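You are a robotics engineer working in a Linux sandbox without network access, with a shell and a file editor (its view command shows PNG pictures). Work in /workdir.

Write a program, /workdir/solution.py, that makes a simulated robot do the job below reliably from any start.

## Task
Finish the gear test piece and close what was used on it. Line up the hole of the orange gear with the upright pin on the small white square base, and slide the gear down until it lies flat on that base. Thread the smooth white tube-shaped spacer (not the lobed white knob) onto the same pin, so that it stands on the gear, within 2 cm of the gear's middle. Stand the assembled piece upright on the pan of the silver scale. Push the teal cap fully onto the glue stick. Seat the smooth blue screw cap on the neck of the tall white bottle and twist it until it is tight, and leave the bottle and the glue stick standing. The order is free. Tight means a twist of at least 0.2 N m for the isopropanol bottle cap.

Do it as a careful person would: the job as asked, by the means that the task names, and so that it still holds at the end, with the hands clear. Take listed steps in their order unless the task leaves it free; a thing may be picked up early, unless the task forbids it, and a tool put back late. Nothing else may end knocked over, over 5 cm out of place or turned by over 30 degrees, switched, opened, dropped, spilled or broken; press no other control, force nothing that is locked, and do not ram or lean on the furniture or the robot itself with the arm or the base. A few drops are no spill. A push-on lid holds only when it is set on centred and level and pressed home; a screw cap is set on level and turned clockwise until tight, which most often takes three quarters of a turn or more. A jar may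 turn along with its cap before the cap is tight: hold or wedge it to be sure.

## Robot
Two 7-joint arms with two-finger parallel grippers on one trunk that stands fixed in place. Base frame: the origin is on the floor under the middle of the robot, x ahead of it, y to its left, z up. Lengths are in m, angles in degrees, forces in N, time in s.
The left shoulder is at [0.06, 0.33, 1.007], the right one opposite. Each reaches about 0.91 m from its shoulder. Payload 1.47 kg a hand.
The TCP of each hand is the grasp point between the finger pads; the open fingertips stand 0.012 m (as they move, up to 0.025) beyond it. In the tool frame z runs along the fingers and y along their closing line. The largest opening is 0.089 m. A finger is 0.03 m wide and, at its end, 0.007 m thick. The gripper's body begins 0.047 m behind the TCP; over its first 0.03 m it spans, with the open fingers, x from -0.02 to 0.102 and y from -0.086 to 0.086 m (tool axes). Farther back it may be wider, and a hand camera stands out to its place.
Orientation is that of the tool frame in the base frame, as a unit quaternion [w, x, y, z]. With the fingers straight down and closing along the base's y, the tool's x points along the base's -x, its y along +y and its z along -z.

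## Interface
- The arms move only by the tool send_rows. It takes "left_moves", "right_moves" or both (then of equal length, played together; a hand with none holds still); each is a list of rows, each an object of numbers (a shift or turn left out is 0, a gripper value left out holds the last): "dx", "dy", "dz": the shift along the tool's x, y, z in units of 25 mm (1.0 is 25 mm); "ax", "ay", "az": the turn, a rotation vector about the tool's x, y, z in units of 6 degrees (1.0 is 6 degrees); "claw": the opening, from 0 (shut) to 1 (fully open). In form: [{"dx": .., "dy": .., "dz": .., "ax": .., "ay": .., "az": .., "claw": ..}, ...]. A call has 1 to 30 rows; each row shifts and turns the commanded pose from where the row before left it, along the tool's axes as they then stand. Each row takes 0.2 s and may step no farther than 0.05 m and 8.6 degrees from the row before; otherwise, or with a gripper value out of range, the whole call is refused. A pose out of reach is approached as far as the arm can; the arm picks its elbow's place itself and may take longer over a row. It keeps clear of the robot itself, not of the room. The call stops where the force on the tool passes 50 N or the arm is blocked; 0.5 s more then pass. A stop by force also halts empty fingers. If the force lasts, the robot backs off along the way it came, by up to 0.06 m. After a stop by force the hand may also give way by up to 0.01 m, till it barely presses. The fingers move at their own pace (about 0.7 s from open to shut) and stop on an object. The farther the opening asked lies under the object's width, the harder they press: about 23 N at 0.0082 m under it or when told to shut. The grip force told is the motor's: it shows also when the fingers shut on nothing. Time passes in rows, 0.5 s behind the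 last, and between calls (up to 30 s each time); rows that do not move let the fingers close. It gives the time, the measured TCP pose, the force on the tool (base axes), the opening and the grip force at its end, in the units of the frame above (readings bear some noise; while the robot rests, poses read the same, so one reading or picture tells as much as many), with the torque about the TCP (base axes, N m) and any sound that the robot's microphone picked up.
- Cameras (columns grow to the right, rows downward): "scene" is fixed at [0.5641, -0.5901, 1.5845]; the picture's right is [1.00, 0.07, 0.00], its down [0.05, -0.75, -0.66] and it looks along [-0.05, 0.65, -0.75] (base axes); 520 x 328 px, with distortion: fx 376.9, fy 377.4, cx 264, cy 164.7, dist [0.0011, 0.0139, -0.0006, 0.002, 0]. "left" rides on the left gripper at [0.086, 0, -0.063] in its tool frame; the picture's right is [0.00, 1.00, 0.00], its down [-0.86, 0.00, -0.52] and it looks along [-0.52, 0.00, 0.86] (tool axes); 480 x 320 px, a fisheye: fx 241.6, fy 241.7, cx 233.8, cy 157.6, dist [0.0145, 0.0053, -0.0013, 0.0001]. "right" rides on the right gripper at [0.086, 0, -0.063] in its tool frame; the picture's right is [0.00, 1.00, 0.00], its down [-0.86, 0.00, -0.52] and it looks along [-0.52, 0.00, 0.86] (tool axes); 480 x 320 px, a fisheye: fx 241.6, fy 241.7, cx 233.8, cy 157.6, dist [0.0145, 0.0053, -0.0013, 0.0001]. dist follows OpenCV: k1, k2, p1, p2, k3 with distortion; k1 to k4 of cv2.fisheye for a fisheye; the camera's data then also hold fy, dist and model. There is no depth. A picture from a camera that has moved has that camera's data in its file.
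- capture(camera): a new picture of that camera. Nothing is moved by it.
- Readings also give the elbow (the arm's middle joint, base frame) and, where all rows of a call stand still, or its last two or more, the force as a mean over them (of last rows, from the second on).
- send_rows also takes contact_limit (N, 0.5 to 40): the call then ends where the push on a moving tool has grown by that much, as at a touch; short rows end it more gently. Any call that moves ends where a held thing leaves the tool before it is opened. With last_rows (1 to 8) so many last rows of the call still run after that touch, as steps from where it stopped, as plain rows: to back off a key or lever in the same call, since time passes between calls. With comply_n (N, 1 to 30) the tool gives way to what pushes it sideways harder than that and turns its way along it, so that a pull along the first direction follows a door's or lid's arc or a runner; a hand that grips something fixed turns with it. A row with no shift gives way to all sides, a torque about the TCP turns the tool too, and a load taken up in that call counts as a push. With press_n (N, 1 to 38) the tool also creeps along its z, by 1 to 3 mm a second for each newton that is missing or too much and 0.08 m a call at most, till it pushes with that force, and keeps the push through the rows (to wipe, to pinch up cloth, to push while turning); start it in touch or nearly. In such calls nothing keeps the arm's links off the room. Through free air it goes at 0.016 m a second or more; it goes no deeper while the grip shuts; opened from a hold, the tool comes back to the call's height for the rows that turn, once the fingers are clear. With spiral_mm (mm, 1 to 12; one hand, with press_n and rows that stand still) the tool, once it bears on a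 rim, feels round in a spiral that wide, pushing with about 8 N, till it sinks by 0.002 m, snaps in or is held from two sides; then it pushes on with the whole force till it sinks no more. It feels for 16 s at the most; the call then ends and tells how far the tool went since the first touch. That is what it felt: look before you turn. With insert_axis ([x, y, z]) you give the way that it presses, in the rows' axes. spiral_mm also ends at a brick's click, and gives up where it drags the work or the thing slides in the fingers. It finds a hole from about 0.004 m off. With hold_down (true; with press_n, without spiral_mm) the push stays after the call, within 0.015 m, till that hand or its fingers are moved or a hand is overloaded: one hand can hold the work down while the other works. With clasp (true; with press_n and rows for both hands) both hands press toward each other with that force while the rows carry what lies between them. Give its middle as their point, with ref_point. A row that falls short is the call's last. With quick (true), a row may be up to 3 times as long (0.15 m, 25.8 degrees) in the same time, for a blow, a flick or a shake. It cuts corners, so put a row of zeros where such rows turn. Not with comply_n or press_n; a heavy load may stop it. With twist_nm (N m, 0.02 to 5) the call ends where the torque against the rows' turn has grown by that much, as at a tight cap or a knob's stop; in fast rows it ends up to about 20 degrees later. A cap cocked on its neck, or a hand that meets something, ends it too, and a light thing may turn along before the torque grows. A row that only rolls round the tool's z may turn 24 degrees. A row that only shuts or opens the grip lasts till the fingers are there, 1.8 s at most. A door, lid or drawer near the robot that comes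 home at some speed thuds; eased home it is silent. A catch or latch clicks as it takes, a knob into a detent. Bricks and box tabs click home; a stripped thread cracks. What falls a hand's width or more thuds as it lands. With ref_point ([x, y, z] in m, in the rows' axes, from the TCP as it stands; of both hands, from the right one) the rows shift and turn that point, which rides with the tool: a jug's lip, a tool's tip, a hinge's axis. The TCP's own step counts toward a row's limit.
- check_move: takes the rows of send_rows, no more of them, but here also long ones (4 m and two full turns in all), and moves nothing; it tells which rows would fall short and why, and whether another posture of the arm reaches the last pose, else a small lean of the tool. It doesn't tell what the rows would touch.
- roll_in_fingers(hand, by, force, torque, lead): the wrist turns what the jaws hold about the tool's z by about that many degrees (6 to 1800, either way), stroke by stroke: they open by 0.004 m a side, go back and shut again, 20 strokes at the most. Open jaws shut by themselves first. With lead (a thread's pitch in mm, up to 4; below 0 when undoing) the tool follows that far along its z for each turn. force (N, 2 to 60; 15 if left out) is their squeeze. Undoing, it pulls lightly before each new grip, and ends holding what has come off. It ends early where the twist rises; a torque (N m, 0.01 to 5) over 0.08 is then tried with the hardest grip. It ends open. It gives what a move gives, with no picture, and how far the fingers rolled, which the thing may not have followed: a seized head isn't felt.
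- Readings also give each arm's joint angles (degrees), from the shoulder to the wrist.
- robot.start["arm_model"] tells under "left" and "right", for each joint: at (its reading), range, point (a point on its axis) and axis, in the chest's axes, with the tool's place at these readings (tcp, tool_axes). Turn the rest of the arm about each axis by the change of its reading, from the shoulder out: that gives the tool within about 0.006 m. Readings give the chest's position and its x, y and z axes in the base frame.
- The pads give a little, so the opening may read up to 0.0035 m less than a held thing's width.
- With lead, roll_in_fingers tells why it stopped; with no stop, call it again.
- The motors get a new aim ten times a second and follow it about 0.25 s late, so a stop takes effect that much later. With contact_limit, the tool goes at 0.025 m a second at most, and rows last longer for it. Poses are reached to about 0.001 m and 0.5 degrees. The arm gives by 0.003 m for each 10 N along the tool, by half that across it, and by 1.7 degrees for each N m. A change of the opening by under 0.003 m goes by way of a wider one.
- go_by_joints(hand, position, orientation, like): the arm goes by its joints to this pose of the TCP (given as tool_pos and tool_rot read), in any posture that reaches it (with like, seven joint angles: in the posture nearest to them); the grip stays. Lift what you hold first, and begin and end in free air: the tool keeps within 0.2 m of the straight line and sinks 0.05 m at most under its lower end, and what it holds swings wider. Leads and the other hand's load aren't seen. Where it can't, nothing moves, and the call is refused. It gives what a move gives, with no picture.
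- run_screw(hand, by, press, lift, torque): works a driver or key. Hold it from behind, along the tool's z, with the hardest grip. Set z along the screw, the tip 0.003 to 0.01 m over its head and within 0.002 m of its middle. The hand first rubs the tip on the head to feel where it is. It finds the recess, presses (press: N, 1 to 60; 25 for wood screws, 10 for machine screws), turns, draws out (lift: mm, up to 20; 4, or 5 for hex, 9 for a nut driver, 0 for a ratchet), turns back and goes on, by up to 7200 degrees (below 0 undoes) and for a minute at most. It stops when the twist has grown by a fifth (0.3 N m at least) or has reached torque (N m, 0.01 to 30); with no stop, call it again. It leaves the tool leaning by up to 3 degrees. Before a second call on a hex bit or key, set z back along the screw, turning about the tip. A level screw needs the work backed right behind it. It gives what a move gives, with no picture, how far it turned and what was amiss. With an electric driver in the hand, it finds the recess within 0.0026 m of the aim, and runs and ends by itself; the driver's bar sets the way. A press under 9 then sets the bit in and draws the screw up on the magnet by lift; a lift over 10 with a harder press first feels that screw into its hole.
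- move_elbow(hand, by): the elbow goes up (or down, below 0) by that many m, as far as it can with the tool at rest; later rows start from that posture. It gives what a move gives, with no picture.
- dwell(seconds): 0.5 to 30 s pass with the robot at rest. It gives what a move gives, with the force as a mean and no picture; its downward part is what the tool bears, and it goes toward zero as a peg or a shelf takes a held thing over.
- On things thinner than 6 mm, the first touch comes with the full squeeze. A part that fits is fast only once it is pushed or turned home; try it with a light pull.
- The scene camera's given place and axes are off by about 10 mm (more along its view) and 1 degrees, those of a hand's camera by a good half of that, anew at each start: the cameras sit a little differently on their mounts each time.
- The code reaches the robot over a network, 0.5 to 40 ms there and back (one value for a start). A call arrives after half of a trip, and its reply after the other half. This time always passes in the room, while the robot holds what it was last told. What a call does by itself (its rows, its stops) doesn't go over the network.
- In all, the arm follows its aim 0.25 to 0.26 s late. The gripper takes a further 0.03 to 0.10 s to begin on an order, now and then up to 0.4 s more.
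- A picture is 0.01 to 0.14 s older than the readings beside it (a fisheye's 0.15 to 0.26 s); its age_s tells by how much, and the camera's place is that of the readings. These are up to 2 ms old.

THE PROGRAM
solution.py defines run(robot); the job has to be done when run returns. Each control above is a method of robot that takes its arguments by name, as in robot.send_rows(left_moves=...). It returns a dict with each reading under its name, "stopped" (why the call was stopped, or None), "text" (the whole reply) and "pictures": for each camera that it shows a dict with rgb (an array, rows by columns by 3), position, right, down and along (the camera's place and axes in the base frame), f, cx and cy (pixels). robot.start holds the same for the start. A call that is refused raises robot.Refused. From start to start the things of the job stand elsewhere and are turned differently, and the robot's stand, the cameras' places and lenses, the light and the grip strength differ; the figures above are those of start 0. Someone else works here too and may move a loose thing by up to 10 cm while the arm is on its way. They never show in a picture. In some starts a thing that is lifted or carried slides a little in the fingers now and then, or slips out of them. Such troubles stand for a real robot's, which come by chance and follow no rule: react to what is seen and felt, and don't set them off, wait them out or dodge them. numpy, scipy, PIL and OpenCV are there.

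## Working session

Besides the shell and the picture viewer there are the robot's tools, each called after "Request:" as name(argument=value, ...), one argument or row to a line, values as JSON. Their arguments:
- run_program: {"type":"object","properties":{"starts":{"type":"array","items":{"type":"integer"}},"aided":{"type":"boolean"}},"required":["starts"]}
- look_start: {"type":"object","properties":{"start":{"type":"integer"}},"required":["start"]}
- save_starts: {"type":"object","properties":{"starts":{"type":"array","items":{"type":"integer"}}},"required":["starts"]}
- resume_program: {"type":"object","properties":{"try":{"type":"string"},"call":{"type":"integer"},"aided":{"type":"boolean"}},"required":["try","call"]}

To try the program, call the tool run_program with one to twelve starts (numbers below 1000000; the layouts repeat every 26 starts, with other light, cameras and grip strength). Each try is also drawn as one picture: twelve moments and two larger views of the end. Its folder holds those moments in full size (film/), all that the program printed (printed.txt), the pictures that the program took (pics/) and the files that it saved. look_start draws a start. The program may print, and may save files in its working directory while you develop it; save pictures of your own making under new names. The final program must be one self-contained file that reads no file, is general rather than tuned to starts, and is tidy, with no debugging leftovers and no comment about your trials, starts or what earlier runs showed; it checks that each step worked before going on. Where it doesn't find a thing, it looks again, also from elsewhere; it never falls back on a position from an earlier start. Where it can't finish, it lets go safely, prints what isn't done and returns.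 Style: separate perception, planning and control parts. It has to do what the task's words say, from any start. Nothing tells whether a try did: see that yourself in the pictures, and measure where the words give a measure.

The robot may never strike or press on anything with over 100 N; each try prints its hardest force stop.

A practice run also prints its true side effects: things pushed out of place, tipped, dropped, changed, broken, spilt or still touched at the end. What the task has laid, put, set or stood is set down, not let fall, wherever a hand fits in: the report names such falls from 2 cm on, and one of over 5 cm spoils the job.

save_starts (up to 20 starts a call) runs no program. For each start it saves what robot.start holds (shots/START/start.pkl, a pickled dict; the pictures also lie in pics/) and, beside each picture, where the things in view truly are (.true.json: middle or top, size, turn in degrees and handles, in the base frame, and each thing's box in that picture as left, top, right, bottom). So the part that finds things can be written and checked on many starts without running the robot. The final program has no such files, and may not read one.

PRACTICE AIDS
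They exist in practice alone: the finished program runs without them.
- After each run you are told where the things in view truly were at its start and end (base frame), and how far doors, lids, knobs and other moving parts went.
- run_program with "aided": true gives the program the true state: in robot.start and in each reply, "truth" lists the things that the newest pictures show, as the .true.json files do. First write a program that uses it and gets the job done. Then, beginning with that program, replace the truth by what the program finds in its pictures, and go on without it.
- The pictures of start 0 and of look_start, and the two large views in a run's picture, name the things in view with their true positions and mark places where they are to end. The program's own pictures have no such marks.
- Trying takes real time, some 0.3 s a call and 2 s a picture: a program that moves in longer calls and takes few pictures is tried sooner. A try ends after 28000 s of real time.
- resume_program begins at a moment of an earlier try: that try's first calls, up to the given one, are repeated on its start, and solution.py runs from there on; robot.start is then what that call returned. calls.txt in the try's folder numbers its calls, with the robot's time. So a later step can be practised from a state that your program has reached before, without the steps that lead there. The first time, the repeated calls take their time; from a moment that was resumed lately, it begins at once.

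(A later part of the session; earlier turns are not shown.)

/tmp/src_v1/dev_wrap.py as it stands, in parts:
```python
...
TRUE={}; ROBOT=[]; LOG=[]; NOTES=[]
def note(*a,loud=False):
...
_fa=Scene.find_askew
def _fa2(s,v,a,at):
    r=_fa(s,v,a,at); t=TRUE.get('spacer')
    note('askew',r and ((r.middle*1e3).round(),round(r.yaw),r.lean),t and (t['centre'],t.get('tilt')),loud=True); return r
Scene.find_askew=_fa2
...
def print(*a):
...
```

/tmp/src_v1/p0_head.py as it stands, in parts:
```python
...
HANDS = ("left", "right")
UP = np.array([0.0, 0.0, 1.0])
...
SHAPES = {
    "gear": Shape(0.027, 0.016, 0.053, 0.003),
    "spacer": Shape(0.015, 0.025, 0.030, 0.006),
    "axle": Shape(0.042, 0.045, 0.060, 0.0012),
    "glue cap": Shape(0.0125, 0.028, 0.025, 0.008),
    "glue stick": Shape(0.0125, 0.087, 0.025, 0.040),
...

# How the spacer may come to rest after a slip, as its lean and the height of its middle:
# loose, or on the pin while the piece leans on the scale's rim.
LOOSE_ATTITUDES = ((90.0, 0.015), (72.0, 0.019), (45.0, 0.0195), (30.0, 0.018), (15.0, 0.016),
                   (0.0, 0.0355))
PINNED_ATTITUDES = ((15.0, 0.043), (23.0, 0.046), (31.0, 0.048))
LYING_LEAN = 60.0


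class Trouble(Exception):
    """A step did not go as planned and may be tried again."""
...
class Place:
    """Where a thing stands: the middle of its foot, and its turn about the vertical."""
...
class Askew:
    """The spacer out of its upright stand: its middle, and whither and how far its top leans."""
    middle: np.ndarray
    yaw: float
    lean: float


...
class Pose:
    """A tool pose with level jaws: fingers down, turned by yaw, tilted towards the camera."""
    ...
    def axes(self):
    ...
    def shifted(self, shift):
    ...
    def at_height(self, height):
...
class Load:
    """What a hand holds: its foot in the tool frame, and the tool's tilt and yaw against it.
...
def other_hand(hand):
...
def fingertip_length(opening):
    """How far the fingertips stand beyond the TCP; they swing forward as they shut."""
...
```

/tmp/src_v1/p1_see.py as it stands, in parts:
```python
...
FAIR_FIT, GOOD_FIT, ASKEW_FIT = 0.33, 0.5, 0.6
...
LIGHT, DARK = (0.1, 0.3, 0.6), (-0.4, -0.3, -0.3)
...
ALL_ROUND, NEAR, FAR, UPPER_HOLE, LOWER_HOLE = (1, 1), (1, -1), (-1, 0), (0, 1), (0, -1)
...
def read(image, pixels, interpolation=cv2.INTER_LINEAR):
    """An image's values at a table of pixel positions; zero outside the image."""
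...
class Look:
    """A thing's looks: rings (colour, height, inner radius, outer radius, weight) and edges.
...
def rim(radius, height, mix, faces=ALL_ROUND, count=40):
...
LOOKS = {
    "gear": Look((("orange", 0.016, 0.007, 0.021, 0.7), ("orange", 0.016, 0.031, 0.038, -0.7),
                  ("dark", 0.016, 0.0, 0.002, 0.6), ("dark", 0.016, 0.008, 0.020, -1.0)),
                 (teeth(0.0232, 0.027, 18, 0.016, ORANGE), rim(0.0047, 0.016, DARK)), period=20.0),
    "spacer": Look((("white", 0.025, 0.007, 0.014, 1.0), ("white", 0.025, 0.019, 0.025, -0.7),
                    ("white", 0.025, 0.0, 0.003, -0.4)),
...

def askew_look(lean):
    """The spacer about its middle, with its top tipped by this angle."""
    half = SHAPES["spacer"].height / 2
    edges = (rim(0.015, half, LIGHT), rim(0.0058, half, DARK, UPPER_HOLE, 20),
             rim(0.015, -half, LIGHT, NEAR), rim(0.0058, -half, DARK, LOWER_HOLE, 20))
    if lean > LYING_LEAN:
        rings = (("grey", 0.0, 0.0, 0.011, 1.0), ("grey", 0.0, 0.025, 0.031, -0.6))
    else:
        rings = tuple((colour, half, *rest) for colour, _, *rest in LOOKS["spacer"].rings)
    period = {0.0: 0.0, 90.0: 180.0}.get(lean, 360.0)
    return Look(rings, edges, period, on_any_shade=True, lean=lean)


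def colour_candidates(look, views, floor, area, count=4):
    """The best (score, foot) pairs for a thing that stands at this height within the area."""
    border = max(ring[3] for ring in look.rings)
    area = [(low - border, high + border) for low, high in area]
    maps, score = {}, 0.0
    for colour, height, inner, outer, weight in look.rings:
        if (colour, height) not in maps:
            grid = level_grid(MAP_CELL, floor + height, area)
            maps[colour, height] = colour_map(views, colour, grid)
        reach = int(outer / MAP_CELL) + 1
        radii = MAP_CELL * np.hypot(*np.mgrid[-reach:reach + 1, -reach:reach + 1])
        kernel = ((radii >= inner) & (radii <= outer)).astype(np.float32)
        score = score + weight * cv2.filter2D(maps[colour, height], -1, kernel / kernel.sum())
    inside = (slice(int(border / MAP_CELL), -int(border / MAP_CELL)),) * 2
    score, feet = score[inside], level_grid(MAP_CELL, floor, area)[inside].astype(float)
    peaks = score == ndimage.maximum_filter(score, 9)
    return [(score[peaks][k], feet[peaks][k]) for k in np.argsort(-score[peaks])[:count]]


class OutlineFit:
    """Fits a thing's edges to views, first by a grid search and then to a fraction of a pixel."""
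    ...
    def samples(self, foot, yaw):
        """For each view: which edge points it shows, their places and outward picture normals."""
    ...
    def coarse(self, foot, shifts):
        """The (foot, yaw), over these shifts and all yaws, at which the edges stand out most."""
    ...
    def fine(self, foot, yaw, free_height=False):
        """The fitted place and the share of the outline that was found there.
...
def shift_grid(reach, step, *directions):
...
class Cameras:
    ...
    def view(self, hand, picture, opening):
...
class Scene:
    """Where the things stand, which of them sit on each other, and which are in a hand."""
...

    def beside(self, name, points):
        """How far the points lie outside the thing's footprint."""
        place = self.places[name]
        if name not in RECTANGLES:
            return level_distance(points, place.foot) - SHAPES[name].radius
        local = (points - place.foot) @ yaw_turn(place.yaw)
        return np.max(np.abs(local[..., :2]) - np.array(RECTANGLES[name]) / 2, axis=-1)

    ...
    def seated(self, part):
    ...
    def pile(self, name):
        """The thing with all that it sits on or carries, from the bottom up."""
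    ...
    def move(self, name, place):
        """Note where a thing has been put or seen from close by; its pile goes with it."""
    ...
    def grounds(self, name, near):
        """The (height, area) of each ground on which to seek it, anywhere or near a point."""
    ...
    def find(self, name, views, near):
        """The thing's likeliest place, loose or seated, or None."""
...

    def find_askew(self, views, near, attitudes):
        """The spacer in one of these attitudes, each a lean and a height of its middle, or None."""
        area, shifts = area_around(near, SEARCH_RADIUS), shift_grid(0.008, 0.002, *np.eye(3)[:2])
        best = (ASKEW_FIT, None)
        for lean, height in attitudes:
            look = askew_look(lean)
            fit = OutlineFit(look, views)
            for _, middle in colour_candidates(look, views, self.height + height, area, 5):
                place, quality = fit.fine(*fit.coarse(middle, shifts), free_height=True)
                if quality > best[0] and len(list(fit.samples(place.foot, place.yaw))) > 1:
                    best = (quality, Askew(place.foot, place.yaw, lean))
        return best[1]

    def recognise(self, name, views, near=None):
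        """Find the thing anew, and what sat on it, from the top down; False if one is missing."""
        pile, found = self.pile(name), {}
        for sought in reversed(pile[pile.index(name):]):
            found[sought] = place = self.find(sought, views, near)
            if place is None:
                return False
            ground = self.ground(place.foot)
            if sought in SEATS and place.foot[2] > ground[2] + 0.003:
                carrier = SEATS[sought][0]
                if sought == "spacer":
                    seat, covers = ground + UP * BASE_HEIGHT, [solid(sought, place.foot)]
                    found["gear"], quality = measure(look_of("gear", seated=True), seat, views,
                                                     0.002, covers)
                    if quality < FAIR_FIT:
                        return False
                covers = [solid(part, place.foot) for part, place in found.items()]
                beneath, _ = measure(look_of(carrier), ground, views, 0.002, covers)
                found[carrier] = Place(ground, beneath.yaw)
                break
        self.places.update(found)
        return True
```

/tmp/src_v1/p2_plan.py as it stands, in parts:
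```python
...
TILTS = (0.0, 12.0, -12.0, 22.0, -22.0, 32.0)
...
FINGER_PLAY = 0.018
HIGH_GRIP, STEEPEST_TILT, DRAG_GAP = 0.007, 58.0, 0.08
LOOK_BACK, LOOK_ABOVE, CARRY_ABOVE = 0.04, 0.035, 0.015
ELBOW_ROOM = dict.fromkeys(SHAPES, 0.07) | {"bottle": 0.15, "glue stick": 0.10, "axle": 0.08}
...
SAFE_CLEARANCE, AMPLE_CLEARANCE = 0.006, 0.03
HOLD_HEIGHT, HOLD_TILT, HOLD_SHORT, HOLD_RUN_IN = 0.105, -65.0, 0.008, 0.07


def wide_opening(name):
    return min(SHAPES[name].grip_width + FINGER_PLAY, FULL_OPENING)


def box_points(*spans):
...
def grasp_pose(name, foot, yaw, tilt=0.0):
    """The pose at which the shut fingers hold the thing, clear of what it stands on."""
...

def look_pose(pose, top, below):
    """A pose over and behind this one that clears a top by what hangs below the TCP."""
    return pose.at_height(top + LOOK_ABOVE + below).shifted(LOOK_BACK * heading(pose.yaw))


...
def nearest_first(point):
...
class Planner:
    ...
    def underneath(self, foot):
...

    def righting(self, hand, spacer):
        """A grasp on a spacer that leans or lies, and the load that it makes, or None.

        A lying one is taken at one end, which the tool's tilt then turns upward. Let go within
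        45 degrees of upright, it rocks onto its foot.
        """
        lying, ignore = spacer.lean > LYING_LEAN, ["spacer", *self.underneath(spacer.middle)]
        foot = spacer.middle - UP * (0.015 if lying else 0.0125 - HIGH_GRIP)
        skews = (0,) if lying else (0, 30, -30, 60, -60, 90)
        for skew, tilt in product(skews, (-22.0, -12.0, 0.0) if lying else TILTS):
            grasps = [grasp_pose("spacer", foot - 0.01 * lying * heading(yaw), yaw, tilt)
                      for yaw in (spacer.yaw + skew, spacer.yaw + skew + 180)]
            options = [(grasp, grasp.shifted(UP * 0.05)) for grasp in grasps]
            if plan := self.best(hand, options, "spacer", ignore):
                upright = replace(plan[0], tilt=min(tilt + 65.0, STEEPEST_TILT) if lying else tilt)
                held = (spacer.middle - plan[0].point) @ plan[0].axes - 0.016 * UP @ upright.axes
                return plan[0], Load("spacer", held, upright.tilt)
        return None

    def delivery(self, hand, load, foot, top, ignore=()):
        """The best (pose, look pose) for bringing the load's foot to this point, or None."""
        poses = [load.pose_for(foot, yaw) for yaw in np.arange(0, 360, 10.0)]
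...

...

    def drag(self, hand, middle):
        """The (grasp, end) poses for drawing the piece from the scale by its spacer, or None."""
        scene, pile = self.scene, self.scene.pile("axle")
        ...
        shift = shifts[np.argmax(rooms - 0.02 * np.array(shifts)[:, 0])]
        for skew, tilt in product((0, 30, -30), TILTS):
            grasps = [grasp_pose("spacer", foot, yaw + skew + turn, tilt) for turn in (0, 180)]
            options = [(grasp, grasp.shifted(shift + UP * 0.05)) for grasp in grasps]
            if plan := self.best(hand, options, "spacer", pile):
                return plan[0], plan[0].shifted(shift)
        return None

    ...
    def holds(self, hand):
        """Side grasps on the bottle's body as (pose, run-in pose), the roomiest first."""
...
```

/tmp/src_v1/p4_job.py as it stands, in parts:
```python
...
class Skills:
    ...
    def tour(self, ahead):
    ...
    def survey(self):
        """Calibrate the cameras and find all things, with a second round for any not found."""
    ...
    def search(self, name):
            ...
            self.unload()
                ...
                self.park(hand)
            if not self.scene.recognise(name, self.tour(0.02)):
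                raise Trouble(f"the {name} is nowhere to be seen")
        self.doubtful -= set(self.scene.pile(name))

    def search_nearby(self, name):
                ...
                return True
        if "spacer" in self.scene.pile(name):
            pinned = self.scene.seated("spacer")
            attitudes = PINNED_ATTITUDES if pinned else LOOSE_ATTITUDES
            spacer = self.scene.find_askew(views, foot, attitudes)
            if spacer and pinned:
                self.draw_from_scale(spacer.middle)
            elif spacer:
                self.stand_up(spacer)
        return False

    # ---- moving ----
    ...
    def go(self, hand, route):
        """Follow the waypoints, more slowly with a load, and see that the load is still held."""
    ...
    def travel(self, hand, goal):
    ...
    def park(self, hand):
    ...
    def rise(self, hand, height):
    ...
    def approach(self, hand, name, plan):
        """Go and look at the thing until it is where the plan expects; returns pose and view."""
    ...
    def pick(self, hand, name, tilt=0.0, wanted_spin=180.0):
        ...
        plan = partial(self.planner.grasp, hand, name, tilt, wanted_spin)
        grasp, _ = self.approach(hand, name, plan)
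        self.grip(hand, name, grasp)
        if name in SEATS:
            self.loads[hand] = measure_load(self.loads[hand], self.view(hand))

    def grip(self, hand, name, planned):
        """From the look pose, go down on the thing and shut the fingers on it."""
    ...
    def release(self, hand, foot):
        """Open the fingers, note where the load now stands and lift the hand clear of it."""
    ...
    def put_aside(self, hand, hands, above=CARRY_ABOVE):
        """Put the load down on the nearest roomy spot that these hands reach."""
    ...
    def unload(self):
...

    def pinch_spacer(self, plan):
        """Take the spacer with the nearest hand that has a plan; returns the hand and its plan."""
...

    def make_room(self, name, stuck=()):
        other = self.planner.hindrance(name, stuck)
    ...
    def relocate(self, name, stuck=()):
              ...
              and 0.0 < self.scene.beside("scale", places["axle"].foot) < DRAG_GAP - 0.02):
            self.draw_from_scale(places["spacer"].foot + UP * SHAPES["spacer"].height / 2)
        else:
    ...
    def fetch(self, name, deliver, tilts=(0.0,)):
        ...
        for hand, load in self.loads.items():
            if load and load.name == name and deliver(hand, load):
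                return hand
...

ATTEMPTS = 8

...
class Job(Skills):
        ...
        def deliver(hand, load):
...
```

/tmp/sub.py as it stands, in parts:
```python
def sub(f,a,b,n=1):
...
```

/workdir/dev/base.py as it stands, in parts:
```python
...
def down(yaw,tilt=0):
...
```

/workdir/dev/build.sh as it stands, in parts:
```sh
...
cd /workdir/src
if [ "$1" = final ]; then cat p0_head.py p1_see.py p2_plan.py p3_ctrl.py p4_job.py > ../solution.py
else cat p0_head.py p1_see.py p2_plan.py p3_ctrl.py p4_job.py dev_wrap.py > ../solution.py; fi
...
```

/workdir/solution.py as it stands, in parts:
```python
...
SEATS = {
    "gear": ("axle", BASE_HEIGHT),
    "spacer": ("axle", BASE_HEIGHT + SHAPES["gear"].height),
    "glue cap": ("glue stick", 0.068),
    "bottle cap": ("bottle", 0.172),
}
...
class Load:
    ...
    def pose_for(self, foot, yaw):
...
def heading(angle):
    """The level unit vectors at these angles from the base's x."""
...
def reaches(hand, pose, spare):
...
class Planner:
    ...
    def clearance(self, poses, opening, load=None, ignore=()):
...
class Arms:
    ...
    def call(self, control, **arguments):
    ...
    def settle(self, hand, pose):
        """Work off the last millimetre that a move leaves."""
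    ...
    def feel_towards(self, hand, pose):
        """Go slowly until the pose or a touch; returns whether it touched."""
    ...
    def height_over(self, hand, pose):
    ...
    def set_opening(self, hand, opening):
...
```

View /tmp/a.png

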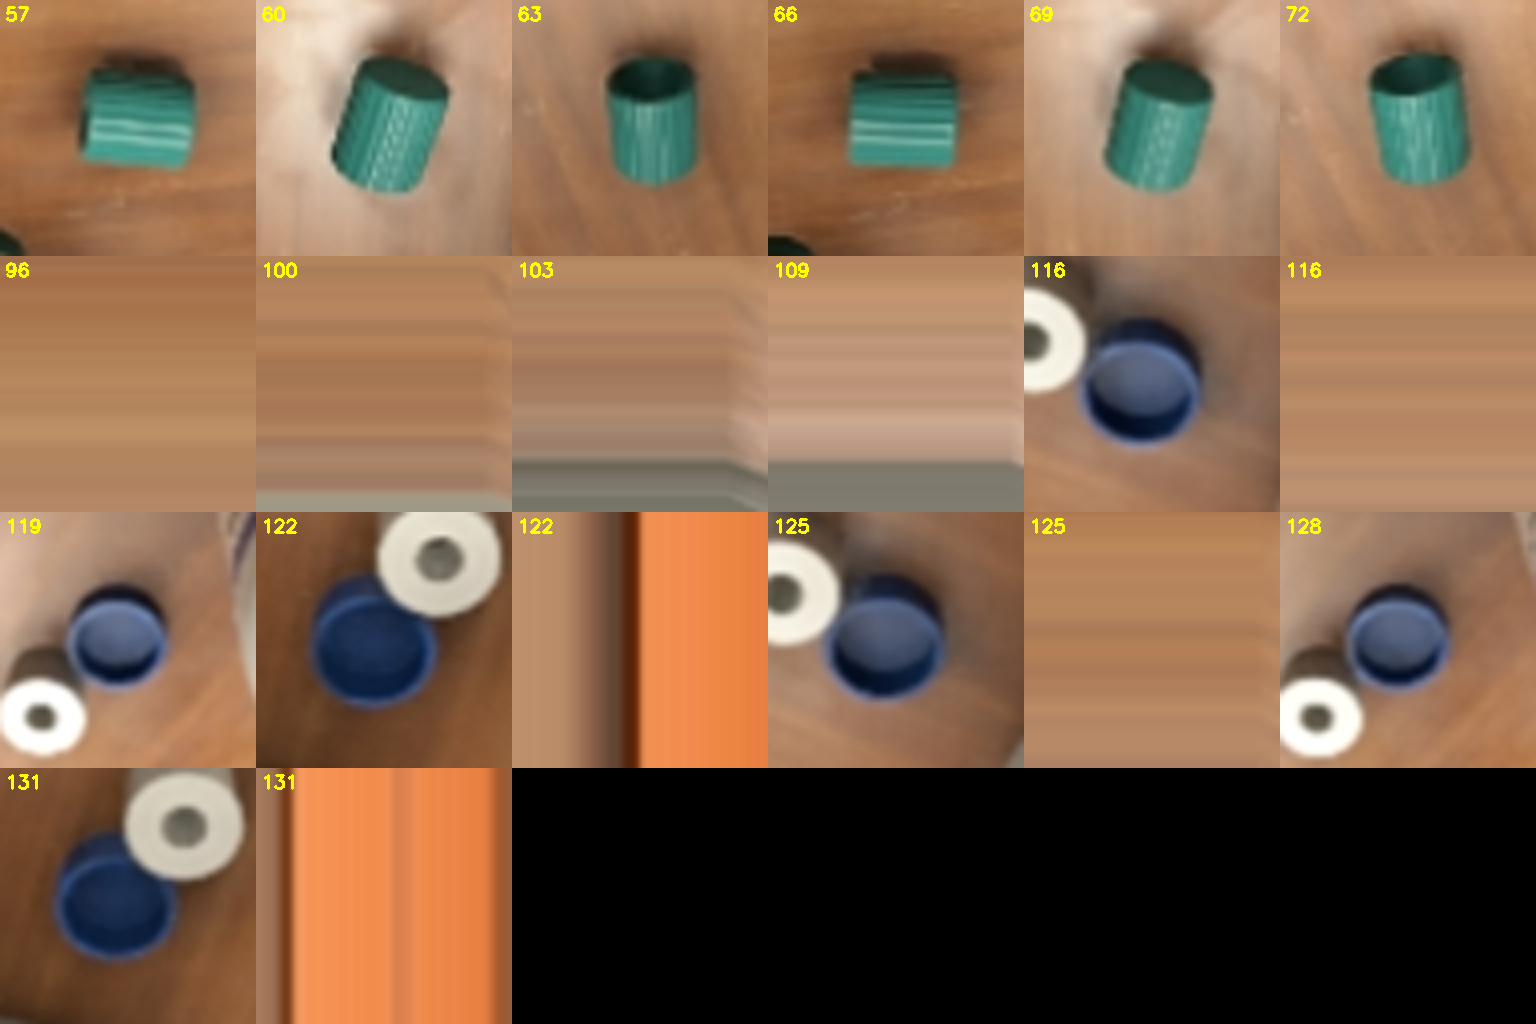

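```bash
cd /workdir; cat /tmp/sub.py; cat > /tmp/e1.py <<'E'
import sys; sys.path.insert(0,'/tmp')
from sub import sub
sub('p0_head.py','''# How the spacer may come to rest after a slip, as its lean and the height of its middle:
# loose, or on the pin while the piece leans on the scale's rim.
LOOSE_ATTITUDES = ((90.0, 0.015), (72.0, 0.019), (45.0, 0.0195), (30.0, 0.018), (15.0, 0.016),
                   (0.0, 0.0355))
PINNED_ATTITUDES = ((15.0, 0.043), (23.0, 0.046), (31.0, 0.048))
LYING_LEAN = 60.0
''','''# How a part may come to rest after a slip, as its lean and the height of its middle: loose,
# or, for the spacer, on the pin while the piece leans on the scale's rim.
LOOSE_ATTITUDES = {
    "spacer": ((90.0, 0.015), (72.0, 0.019), (45.0, 0.0195), (30.0, 0.018), (15.0, 0.016),
               (0.0, 0.0355)),
    "glue cap": ((90.0, 0.0125),),
    "bottle cap": ((90.0, 0.017),),
}
PINNED_ATTITUDES = {"spacer": ((15.0, 0.043), (23.0, 0.046), (31.0, 0.048))}
LYING_LEAN, UPSIDE_DOWN = 60.0, 180.0
''')
sub('p0_head.py','''    """The spacer out of its upright stand: its middle, and whither and how far its top leans."""
    middle: np.ndarray
    yaw: float
    lean: float
''','''    """A part out of its upright stand: its middle, and whither and how far its top leans."""
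    name: str
    middle: np.ndarray
    yaw: float
    lean: float

    def height_after(self, turn):
        """How high its middle is over its lowest point once it is turned so far towards upright."""
        shape, lean = SHAPES[self.name], np.radians(self.lean - abs(turn))
        return shape.radius * abs(np.sin(lean)) + shape.height / 2 * abs(np.cos(lean))
''')
sub('p2_plan.py','''HIGH_GRIP, STEEPEST_TILT, DRAG_GAP = 0.007, 58.0, 0.08
''','''HIGH_GRIP, TIP_GAP, DRAG_GAP = 0.007, 0.0025, 0.08
''')
sub('p2_plan.py','''HOLD_HEIGHT, HOLD_TILT, HOLD_SHORT, HOLD_RUN_IN = 0.105, -65.0, 0.008, 0.07
''','''HOLD_HEIGHT, HOLD_TILT, HOLD_SHORT, HOLD_RUN_IN = 0.105, -65.0, 0.008, 0.07

# The tool's tilts at which a tumbled part is taken and put down. Short of a quarter turn it
# rocks the rest of the way; with no turn it only gets to a roomier spot.
TURNS = ((-32.0, 58.0), (58.0, -32.0), (-22.0, 58.0), (45.0, -32.0), (-12.0, 58.0), (32.0, -32.0),
         (0.0, 58.0), *zip(TILTS, TILTS))
''')
sub('p2_plan.py','''def look_pose(pose, top, below):''','''def turning_pose(askew, yaw, tilt, end_tilt):
    """The grasp on a tumbled part at which the fingertips just clear the ground at both tilts."""
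    pose = Pose(askew.middle, yaw, tilt)
    ups = np.array([pose.axes[2], replace(pose, tilt=end_tilt).axes[2]])
    depths = askew.height_after(np.array([0.0, end_tilt - tilt]))
    tip = np.linalg.lstsq(ups, TIP_GAP + 0.016 * np.abs(ups[:, 0]) - depths, rcond=1e-6)[0]
    length = fingertip_length(SHAPES[askew.name].grip_width)
    return pose.shifted(pose.axes @ tip - length * pose.axes[:, 2])


def righting_grasps(askew):
    """Sets of like grasps on a part that is askew, each with the tilt at which to put it down."""
    ends = askew.yaw + np.array([0.0, 180.0])
    if askew.lean < LYING_LEAN:
        foot = askew.middle - UP * (SHAPES[askew.name].height / 2 - HIGH_GRIP)
        for skew, tilt in product((0, 30, -30, 60, -60, 90), TILTS):
            yield [grasp_pose(askew.name, foot, yaw + skew, tilt) for yaw in ends], tilt
        return
    for tilt, end_tilt in TURNS:
        if askew.lean == UPSIDE_DOWN:
            yaws = np.arange(0.0, 360.0, 20.0)
        elif askew.name == "spacer" or tilt == end_tilt:
            yaws = ends
        else:
            yaws = ends[1:] if end_tilt > tilt else ends[:1]
        yield [turning_pose(askew, yaw, tilt, end_tilt) for yaw in yaws], end_tilt


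def look_pose(pose, top, below):''')
s=open('/workdir/src/p2_plan.py').read()
a=s.index('    def righting(self, hand, spacer):'); b=s.index('    def delivery(')
s=s[:a]+'''    def righting(self, askew):
        """The (hand, grasp, load) for setting a part that is askew nearer upright, or None."""
        ignore = [askew.name, *self.underneath(askew.middle)]
        for (grasps, end_tilt), hand in product(righting_grasps(askew), nearest_first(askew.middle)):
            options = [(grasp, grasp.shifted(UP * 0.05)) for grasp in grasps]
            if plan := self.best(hand, options, askew.name, ignore):
                grasp = plan[0]
                up = replace(grasp, tilt=end_tilt).axes[2]
                middle = (askew.middle - grasp.point) @ grasp.axes
                foot = middle - askew.height_after(end_tilt - grasp.tilt) * up
                return hand, grasp, Load(askew.name, foot, end_tilt)
        return None

'''+s[b:]
open('/workdir/src/p2_plan.py','w').write(s)
sub('p2_plan.py','''    def drag(self, hand, middle):
        """The (grasp, end) poses for drawing the piece from the scale by its spacer, or None."""''','''    def drag(self, middle):
        """The (hand, grasp, end) for drawing the piece from the scale by its spacer, or None."""''')
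sub('p2_plan.py','''        for skew, tilt in product((0, 30, -30), TILTS):
            grasps = [grasp_pose("spacer", foot, yaw + skew + turn, tilt) for turn in (0, 180)]
            options = [(grasp, grasp.shifted(shift + UP * 0.05)) for grasp in grasps]
            if plan := self.best(hand, options, "spacer", pile):
                return plan[0], plan[0].shifted(shift)''','''        for hand, skew, tilt in product(nearest_first(foot), (0, 30, -30), TILTS):
            grasps = [grasp_pose("spacer", foot, yaw + skew + turn, tilt) for turn in (0, 180)]
            options = [(grasp, grasp.shifted(shift + UP * 0.05)) for grasp in grasps]
            if plan := self.best(hand, options, "spacer", pile):
                return hand, plan[0], plan[0].shifted(shift)''')
s=open('/workdir/src/p4_job.py').read()
a=s.index('    def pinch_spacer('); b=s.index('    def make_room(')
s=s[:a]+'''    def pinch(self, hand, name, grasp):
        """Take a part that does not stand as usual, by feel."""
        arms = self.arms
        self.park(other_hand(hand))
        arms.set_opening(hand, wide_opening(name))
        self.travel(hand, grasp.shifted(UP * 0.05))
        if not arms.feel_towards(hand, grasp) or arms.height_over(hand, grasp) < 0.005:
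            arms.settle(hand, grasp.at_height(arms.pose(hand).point[2]))
            arms.set_opening(hand, 0.0)
        if not arms.holds(hand, SHAPES[name].grip_width):
            arms.set_opening(hand, wide_opening(name))
            self.rise(hand, grasp.point[2] + 0.05)
            raise Trouble(f"the fingers missed the {name}")

    def stand_up(self, askew):
        """Turn a part that is askew by up to a quarter turn towards upright, on a free spot."""
        name = askew.name
        self.doubtful.add(name)
        self.scene.places[name] = Place(askew.middle - UP * SHAPES[name].height / 2)
        self.scene.confirmed[name] = self.scene.ground(askew.middle)
        self.unload()
        plan = self.planner.righting(askew)
        if not plan:
            self.make_room(name)
            raise Trouble(f"room had to be made at the {name}")
        hand, grasp, load = plan
        self.pinch(hand, name, grasp)
        self.loads[hand], self.scene.carried = load, {name}
        self.put_aside(hand, HANDS, 0.04)
        raise Trouble(f"the {name} had to be stood up")

    def draw_from_scale(self, middle):
        """Free a piece that leans on the scale or stands too near it, by its spacer's middle."""
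        self.doubtful.add("axle")
        self.scene.move("axle", Place(self.scene.ground(middle)))
        self.unload()
        plan = self.planner.drag(middle)
        if not plan:
            raise Trouble("no hand can get at the spacer")
        hand, grasp, end = plan
        self.pinch(hand, "spacer", grasp)
        self.arms.feel_towards(hand, end)
        self.arms.set_opening(hand, wide_opening("spacer"))
        self.rise(hand, grasp.point[2] + 0.05)
        raise Trouble("the piece had to be drawn away from the scale")

'''+s[b:]
open('/workdir/src/p4_job.py','w').write(s)
sub('p4_job.py','''        if "spacer" in self.scene.pile(name):
            pinned = self.scene.seated("spacer")
            attitudes = PINNED_ATTITUDES if pinned else LOOSE_ATTITUDES
            spacer = self.scene.find_askew(views, foot, attitudes)
            if spacer and pinned:
                self.draw_from_scale(spacer.middle)
            elif spacer:
                self.stand_up(spacer)
        return False
''','''        self.search_askew(name, views, foot)
        return False

    def search_askew(self, name, views, near=None):
        """If the views show that the top of the thing's pile is askew, begin to put that right."""
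        part = self.scene.pile(name)[-1]
        pinned = part in PINNED_ATTITUDES and self.scene.seated(part)
        attitudes = (PINNED_ATTITUDES if pinned else LOOSE_ATTITUDES).get(part, ())
        askew = self.scene.find_askew(part, views, near, attitudes)
        if askew and pinned:
            self.draw_from_scale(askew.middle)
        elif askew:
            self.stand_up(askew)
''')
sub('p4_job.py','''            if not self.scene.recognise(name, self.tour(0.02)):
                raise''','''            views = self.tour(0.02)
            if not self.scene.recognise(name, views):
                self.search_askew(name, views)
                raise''')
sub('p4_job.py','''            if load and load.name == name and deliver(hand, load):''','''            if load and load.name == name and name not in self.doubtful and deliver(hand, load):''')
sub('p4_job.py','ATTEMPTS = 8','ATTEMPTS = 10')
s=open('/workdir/src/p1_see.py').read()
a=s.index('def askew_look(lean):'); b=s.index('def colour_candidates(')
s=s[:a]+'''def askew_look(name, lean):
    """The part about its middle, with its top tipped by this angle."""
    radius, half, rings = SHAPES[name].radius, SHAPES[name].height / 2, LOOKS[name].rings
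    edges, colour = (rim(radius, half, LIGHT), rim(radius, -half, LIGHT, NEAR)), rings[0][0]
    if name == "spacer":
        edges += (rim(0.0058, half, DARK, UPPER_HOLE, 20), rim(0.0058, -half, DARK, LOWER_HOLE, 20))
        colour = "grey"
    if lean > LYING_LEAN:
        rings = ((colour, 0.0, 0.0, 0.011, 1.0), (colour, 0.0, 0.025, 0.031, -0.6))
    else:
        rings = tuple((colour, half, *rest) for colour, _, *rest in rings)
    period = {0.0: 0.0, 90.0: 180.0}.get(lean, 360.0)
    return Look(rings, edges, period, on_any_shade=True, lean=lean)


'''+s[b:]
a=s.index('    def find_askew('); b=s.index('    def recognise(')
s=s[:a]+'''    def find_askew(self, name, views, near, attitudes):
        """The part in one of these attitudes, each a lean and a height of its middle, or None."""
        shifts, best = shift_grid(0.008, 0.002, *np.eye(3)[:2]), (ASKEW_FIT, None)
        for (ground, area), (lean, height) in product(self.grounds(name, near), attitudes):
            look = askew_look(name, lean)
            fit = OutlineFit(look, views)
            for _, middle in colour_candidates(look, views, ground + height, area, 5):
                place, quality = fit.fine(*fit.coarse(middle, shifts), free_height=True)
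                if quality > best[0] and len(list(fit.samples(place.foot, place.yaw))) > 1:
                    best = (quality, Askew(name, place.foot, place.yaw, lean))
        return best[1]

'''+s[b:]
open('/workdir/src/p1_see.py','w').write(s)
s=open('/workdir/src/dev_wrap.py').read()
s=s.replace('''def _fa2(s,v,a,at):
    r=_fa(s,v,a,at); t=TRUE.get('spacer')
    note('askew',r and ((r.middle*1e3).round(),round(r.yaw),r.lean),t and (t['centre'],t.get('tilt')),loud=True); return r''','''def _fa2(s,n,v,a,at):
    r=_fa(s,n,v,a,at); t=TRUE.get(n)
    note('askew',n,r and ((r.middle*1e3).round(),round(r.yaw),r.lean),t and (t['centre'],t.get('tilt'),t['yaw']),loud=True); return r''')
open('/workdir/src/dev_wrap.py','w').write(s)
E
python /tmp/e1.py; dev/build.sh; python -m py_compile solution.py
cat > /tmp/t30.py <<'E'
import sys,pickle,time; sys.path.insert(0,'/workdir/dev')
from replay import load
import numpy as np
m,r=load('035_start1101')
j=m.Job(r); j.survey()
s,log=pickle.load(open('/workdir/runs/035_start1101/log.pkl','rb'))
def V(cs): return [j.cameras.view(log[c-1][1]['camera'],log[c-1][2]['pictures'][log[c-1][1]['camera']],.043) for c in cs]
for cs in((57,60,63),(66,69,72)):
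    t=time.time(); a=j.scene.find_askew('glue cap',V(cs),np.array([.41,.28,.76]),m.LOOSE_ATTITUDES['glue cap']); print(a,time.time()-t)
for y in range(0,360,45):
    p=j.planner.righting(m.replace(a,yaw=y)); print(y,p and (p[0],p[1].point,p[1].yaw,p[1].tilt,p[2].tilt,p[2].foot*1e3))
print(j.scene.find('bottle cap',V((116,119)),np.array([.43,-.14,.76])),j.scene.find('bottle cap',V((116,119,122)),np.array([.43,-.14,.76])))
E
OMP_NUM_THREADS=1 python /tmp/t30.py
```

```text
def sub(f,a,b,n=1):
    f='/workdir/src/'+f; s=open(f).read(); assert s.count(a)==n,(f,a,s.count(a)); open(f,'w').write(s.replace(a,b))
1947 ../solution.py
0 askew glue cap (array([410., 267., 772.]), 76, 90.0) None
Askew(name='glue cap', middle=array([0.41, 0.27, 0.77]), yaw=np.float64(75.71829529107488), lean=90.0) 0.4216620922088623
0 askew glue cap (array([410., 267., 771.]), 75, 90.0) None
Askew(name='glue cap', middle=array([0.41, 0.27, 0.77]), yaw=np.float64(75.1417135867415), lean=90.0) 0.38676977157592773
0 ('left', array([0.43, 0.27, 0.79]), np.float64(180.0), -32.0, 58.0, array([-14.43,   0.  ,  32.31]))
45 ('left', array([0.42, 0.28, 0.79]), np.float64(225.0), -32.0, 58.0, array([-14.43,   0.  ,  32.31]))
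90 ('left', array([0.41, 0.27, 0.79]), np.float64(90.0), 0.0, 0.0, array([ 0.  ,  0.  , 27.59]))
135 ('left', array([0.41, 0.27, 0.79]), np.float64(135.0), 0.0, 0.0, array([ 0.  ,  0.  , 27.59]))
180 ('right', array([0.41, 0.27, 0.79]), np.float64(360.0), 0.0, 58.0, array([-19.07,   0.  ,  24.89]))
225 ('left', array([0.4 , 0.25, 0.79]), np.float64(225.0), 58.0, -32.0, array([ 2.79, -0.  , 36.29]))
270 ('left', array([0.41, 0.25, 0.79]), np.float64(450.0), -32.0, 58.0, array([-14.43,   0.  ,  32.31]))
315 ('left', array([0.42, 0.26, 0.79]), np.float64(495.0), -32.0, 58.0, array([-14.43,  -0.  ,  32.31]))
Place(foot=array([ 0.44, -0.13,  0.76]), yaw=np.float64(-2.845907588590595e-11)) Place(foot=array([ 0.44, -0.13,  0.76]), yaw=np.float64(-3.139775522508578e-11))
```

```bash
cd /workdir; cat > /tmp/e2.py <<'E'
import sys; sys.path.insert(0,'/tmp')
from sub import sub
sub('p4_job.py','''        grasp, _ = self.approach(hand, name, plan)
        self.grip(hand, name, grasp)
''','''        grasp, view = self.approach(hand, name, plan)
        if self.scene.is_upside_down(name, view):
            self.stand_up(Askew(name, self.scene.middle(name), 0.0, UPSIDE_DOWN))
        self.grip(hand, name, grasp)
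''')
sub('p4_job.py','''self.draw_from_scale(places["spacer"].foot + UP * SHAPES["spacer"].height / 2)''','''self.draw_from_scale(self.scene.middle("spacer"))''')
sub('p1_see.py','''    def beside(self, name, points):''','''    def middle(self, name):
        return self.places[name].foot + UP * SHAPES[name].height / 2

    def beside(self, name, points):''')
E
python /tmp/e2.py
cat > /tmp/inj4.py <<'E'

# ---- development only: tumble both caps on purpose, to practise the recovery
_done=[]; _boc=Job.bring_over_carrier
def _boc2(self,part,usable=lambda h:True):
    if part in FAULTS and part not in _done:
        _done.append(part); rng=np.random.default_rng(len(_done)+int(self.start['pictures']['left']['rgb'].sum()))
        plan=self.planner.righting(Askew(part,self.scene.middle(part),0.,180.))
        if plan:
            hand,grasp,load=plan; self.pinch(hand,part,grasp); self.loads[hand],self.scene.carried=load,{part}
            a,b=self.scene.places[part].foot,self.scene.places[SEATS[part][0]].foot
            for _ in range(60):
                spot=self.scene.ground(a+rng.uniform(0,1)*(b-a)+rng.uniform(0,.05)*heading(rng.uniform(0,360)))
                p=load.pose_for(spot+UP*rng.uniform(.004,DROP),rng.uniform(0,360))
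                if reaches(hand,p,.02) and reaches(hand,p.shifted(UP*.1),.02) and self.planner.clearance([p.shifted(UP*z) for z in(0,.03,.06,.1)],.055,load)>.008:
                    self.travel(hand,p.shifted(UP*.04)); self.go(hand,[p]); self.release(hand,spot); self.arms.call('dwell',seconds=2); self.doubtful.add(part); self.view(hand)
                    t=TRUE[part]; note('DROP',part,((t['centre']-spot)[:2]*1e3).round(),t['tilt'],loud=True); raise Trouble('-')
            self.unload(); self.doubtful.add(part); raise Trouble('-')
    return _boc(self,part,usable)
Job.bring_over_carrier=_boc2
_att=Job.attempt
Job.attempt=lambda s,step,things: _att(s,step,things) if any(f in things for f in FAULTS) else True
if not hasattr(Scene,'is_upside_down'): Scene.is_upside_down=lambda s,n,v: TRUE[n].get('tilt',0)>150
E
cat > dev/tumble.sh <<'E'
#!/bin/bash
cd /workdir; dev/build.sh; echo "FAULTS=($1,); DROP=$2" >> solution.py; cat /tmp/inj4.py >> solution.py; python -m py_compile solution.py
E
chmod +x dev/tumble.sh; dev/tumble.sh "'glue cap','bottle cap'" .02
```

```text
1952 ../solution.py
```

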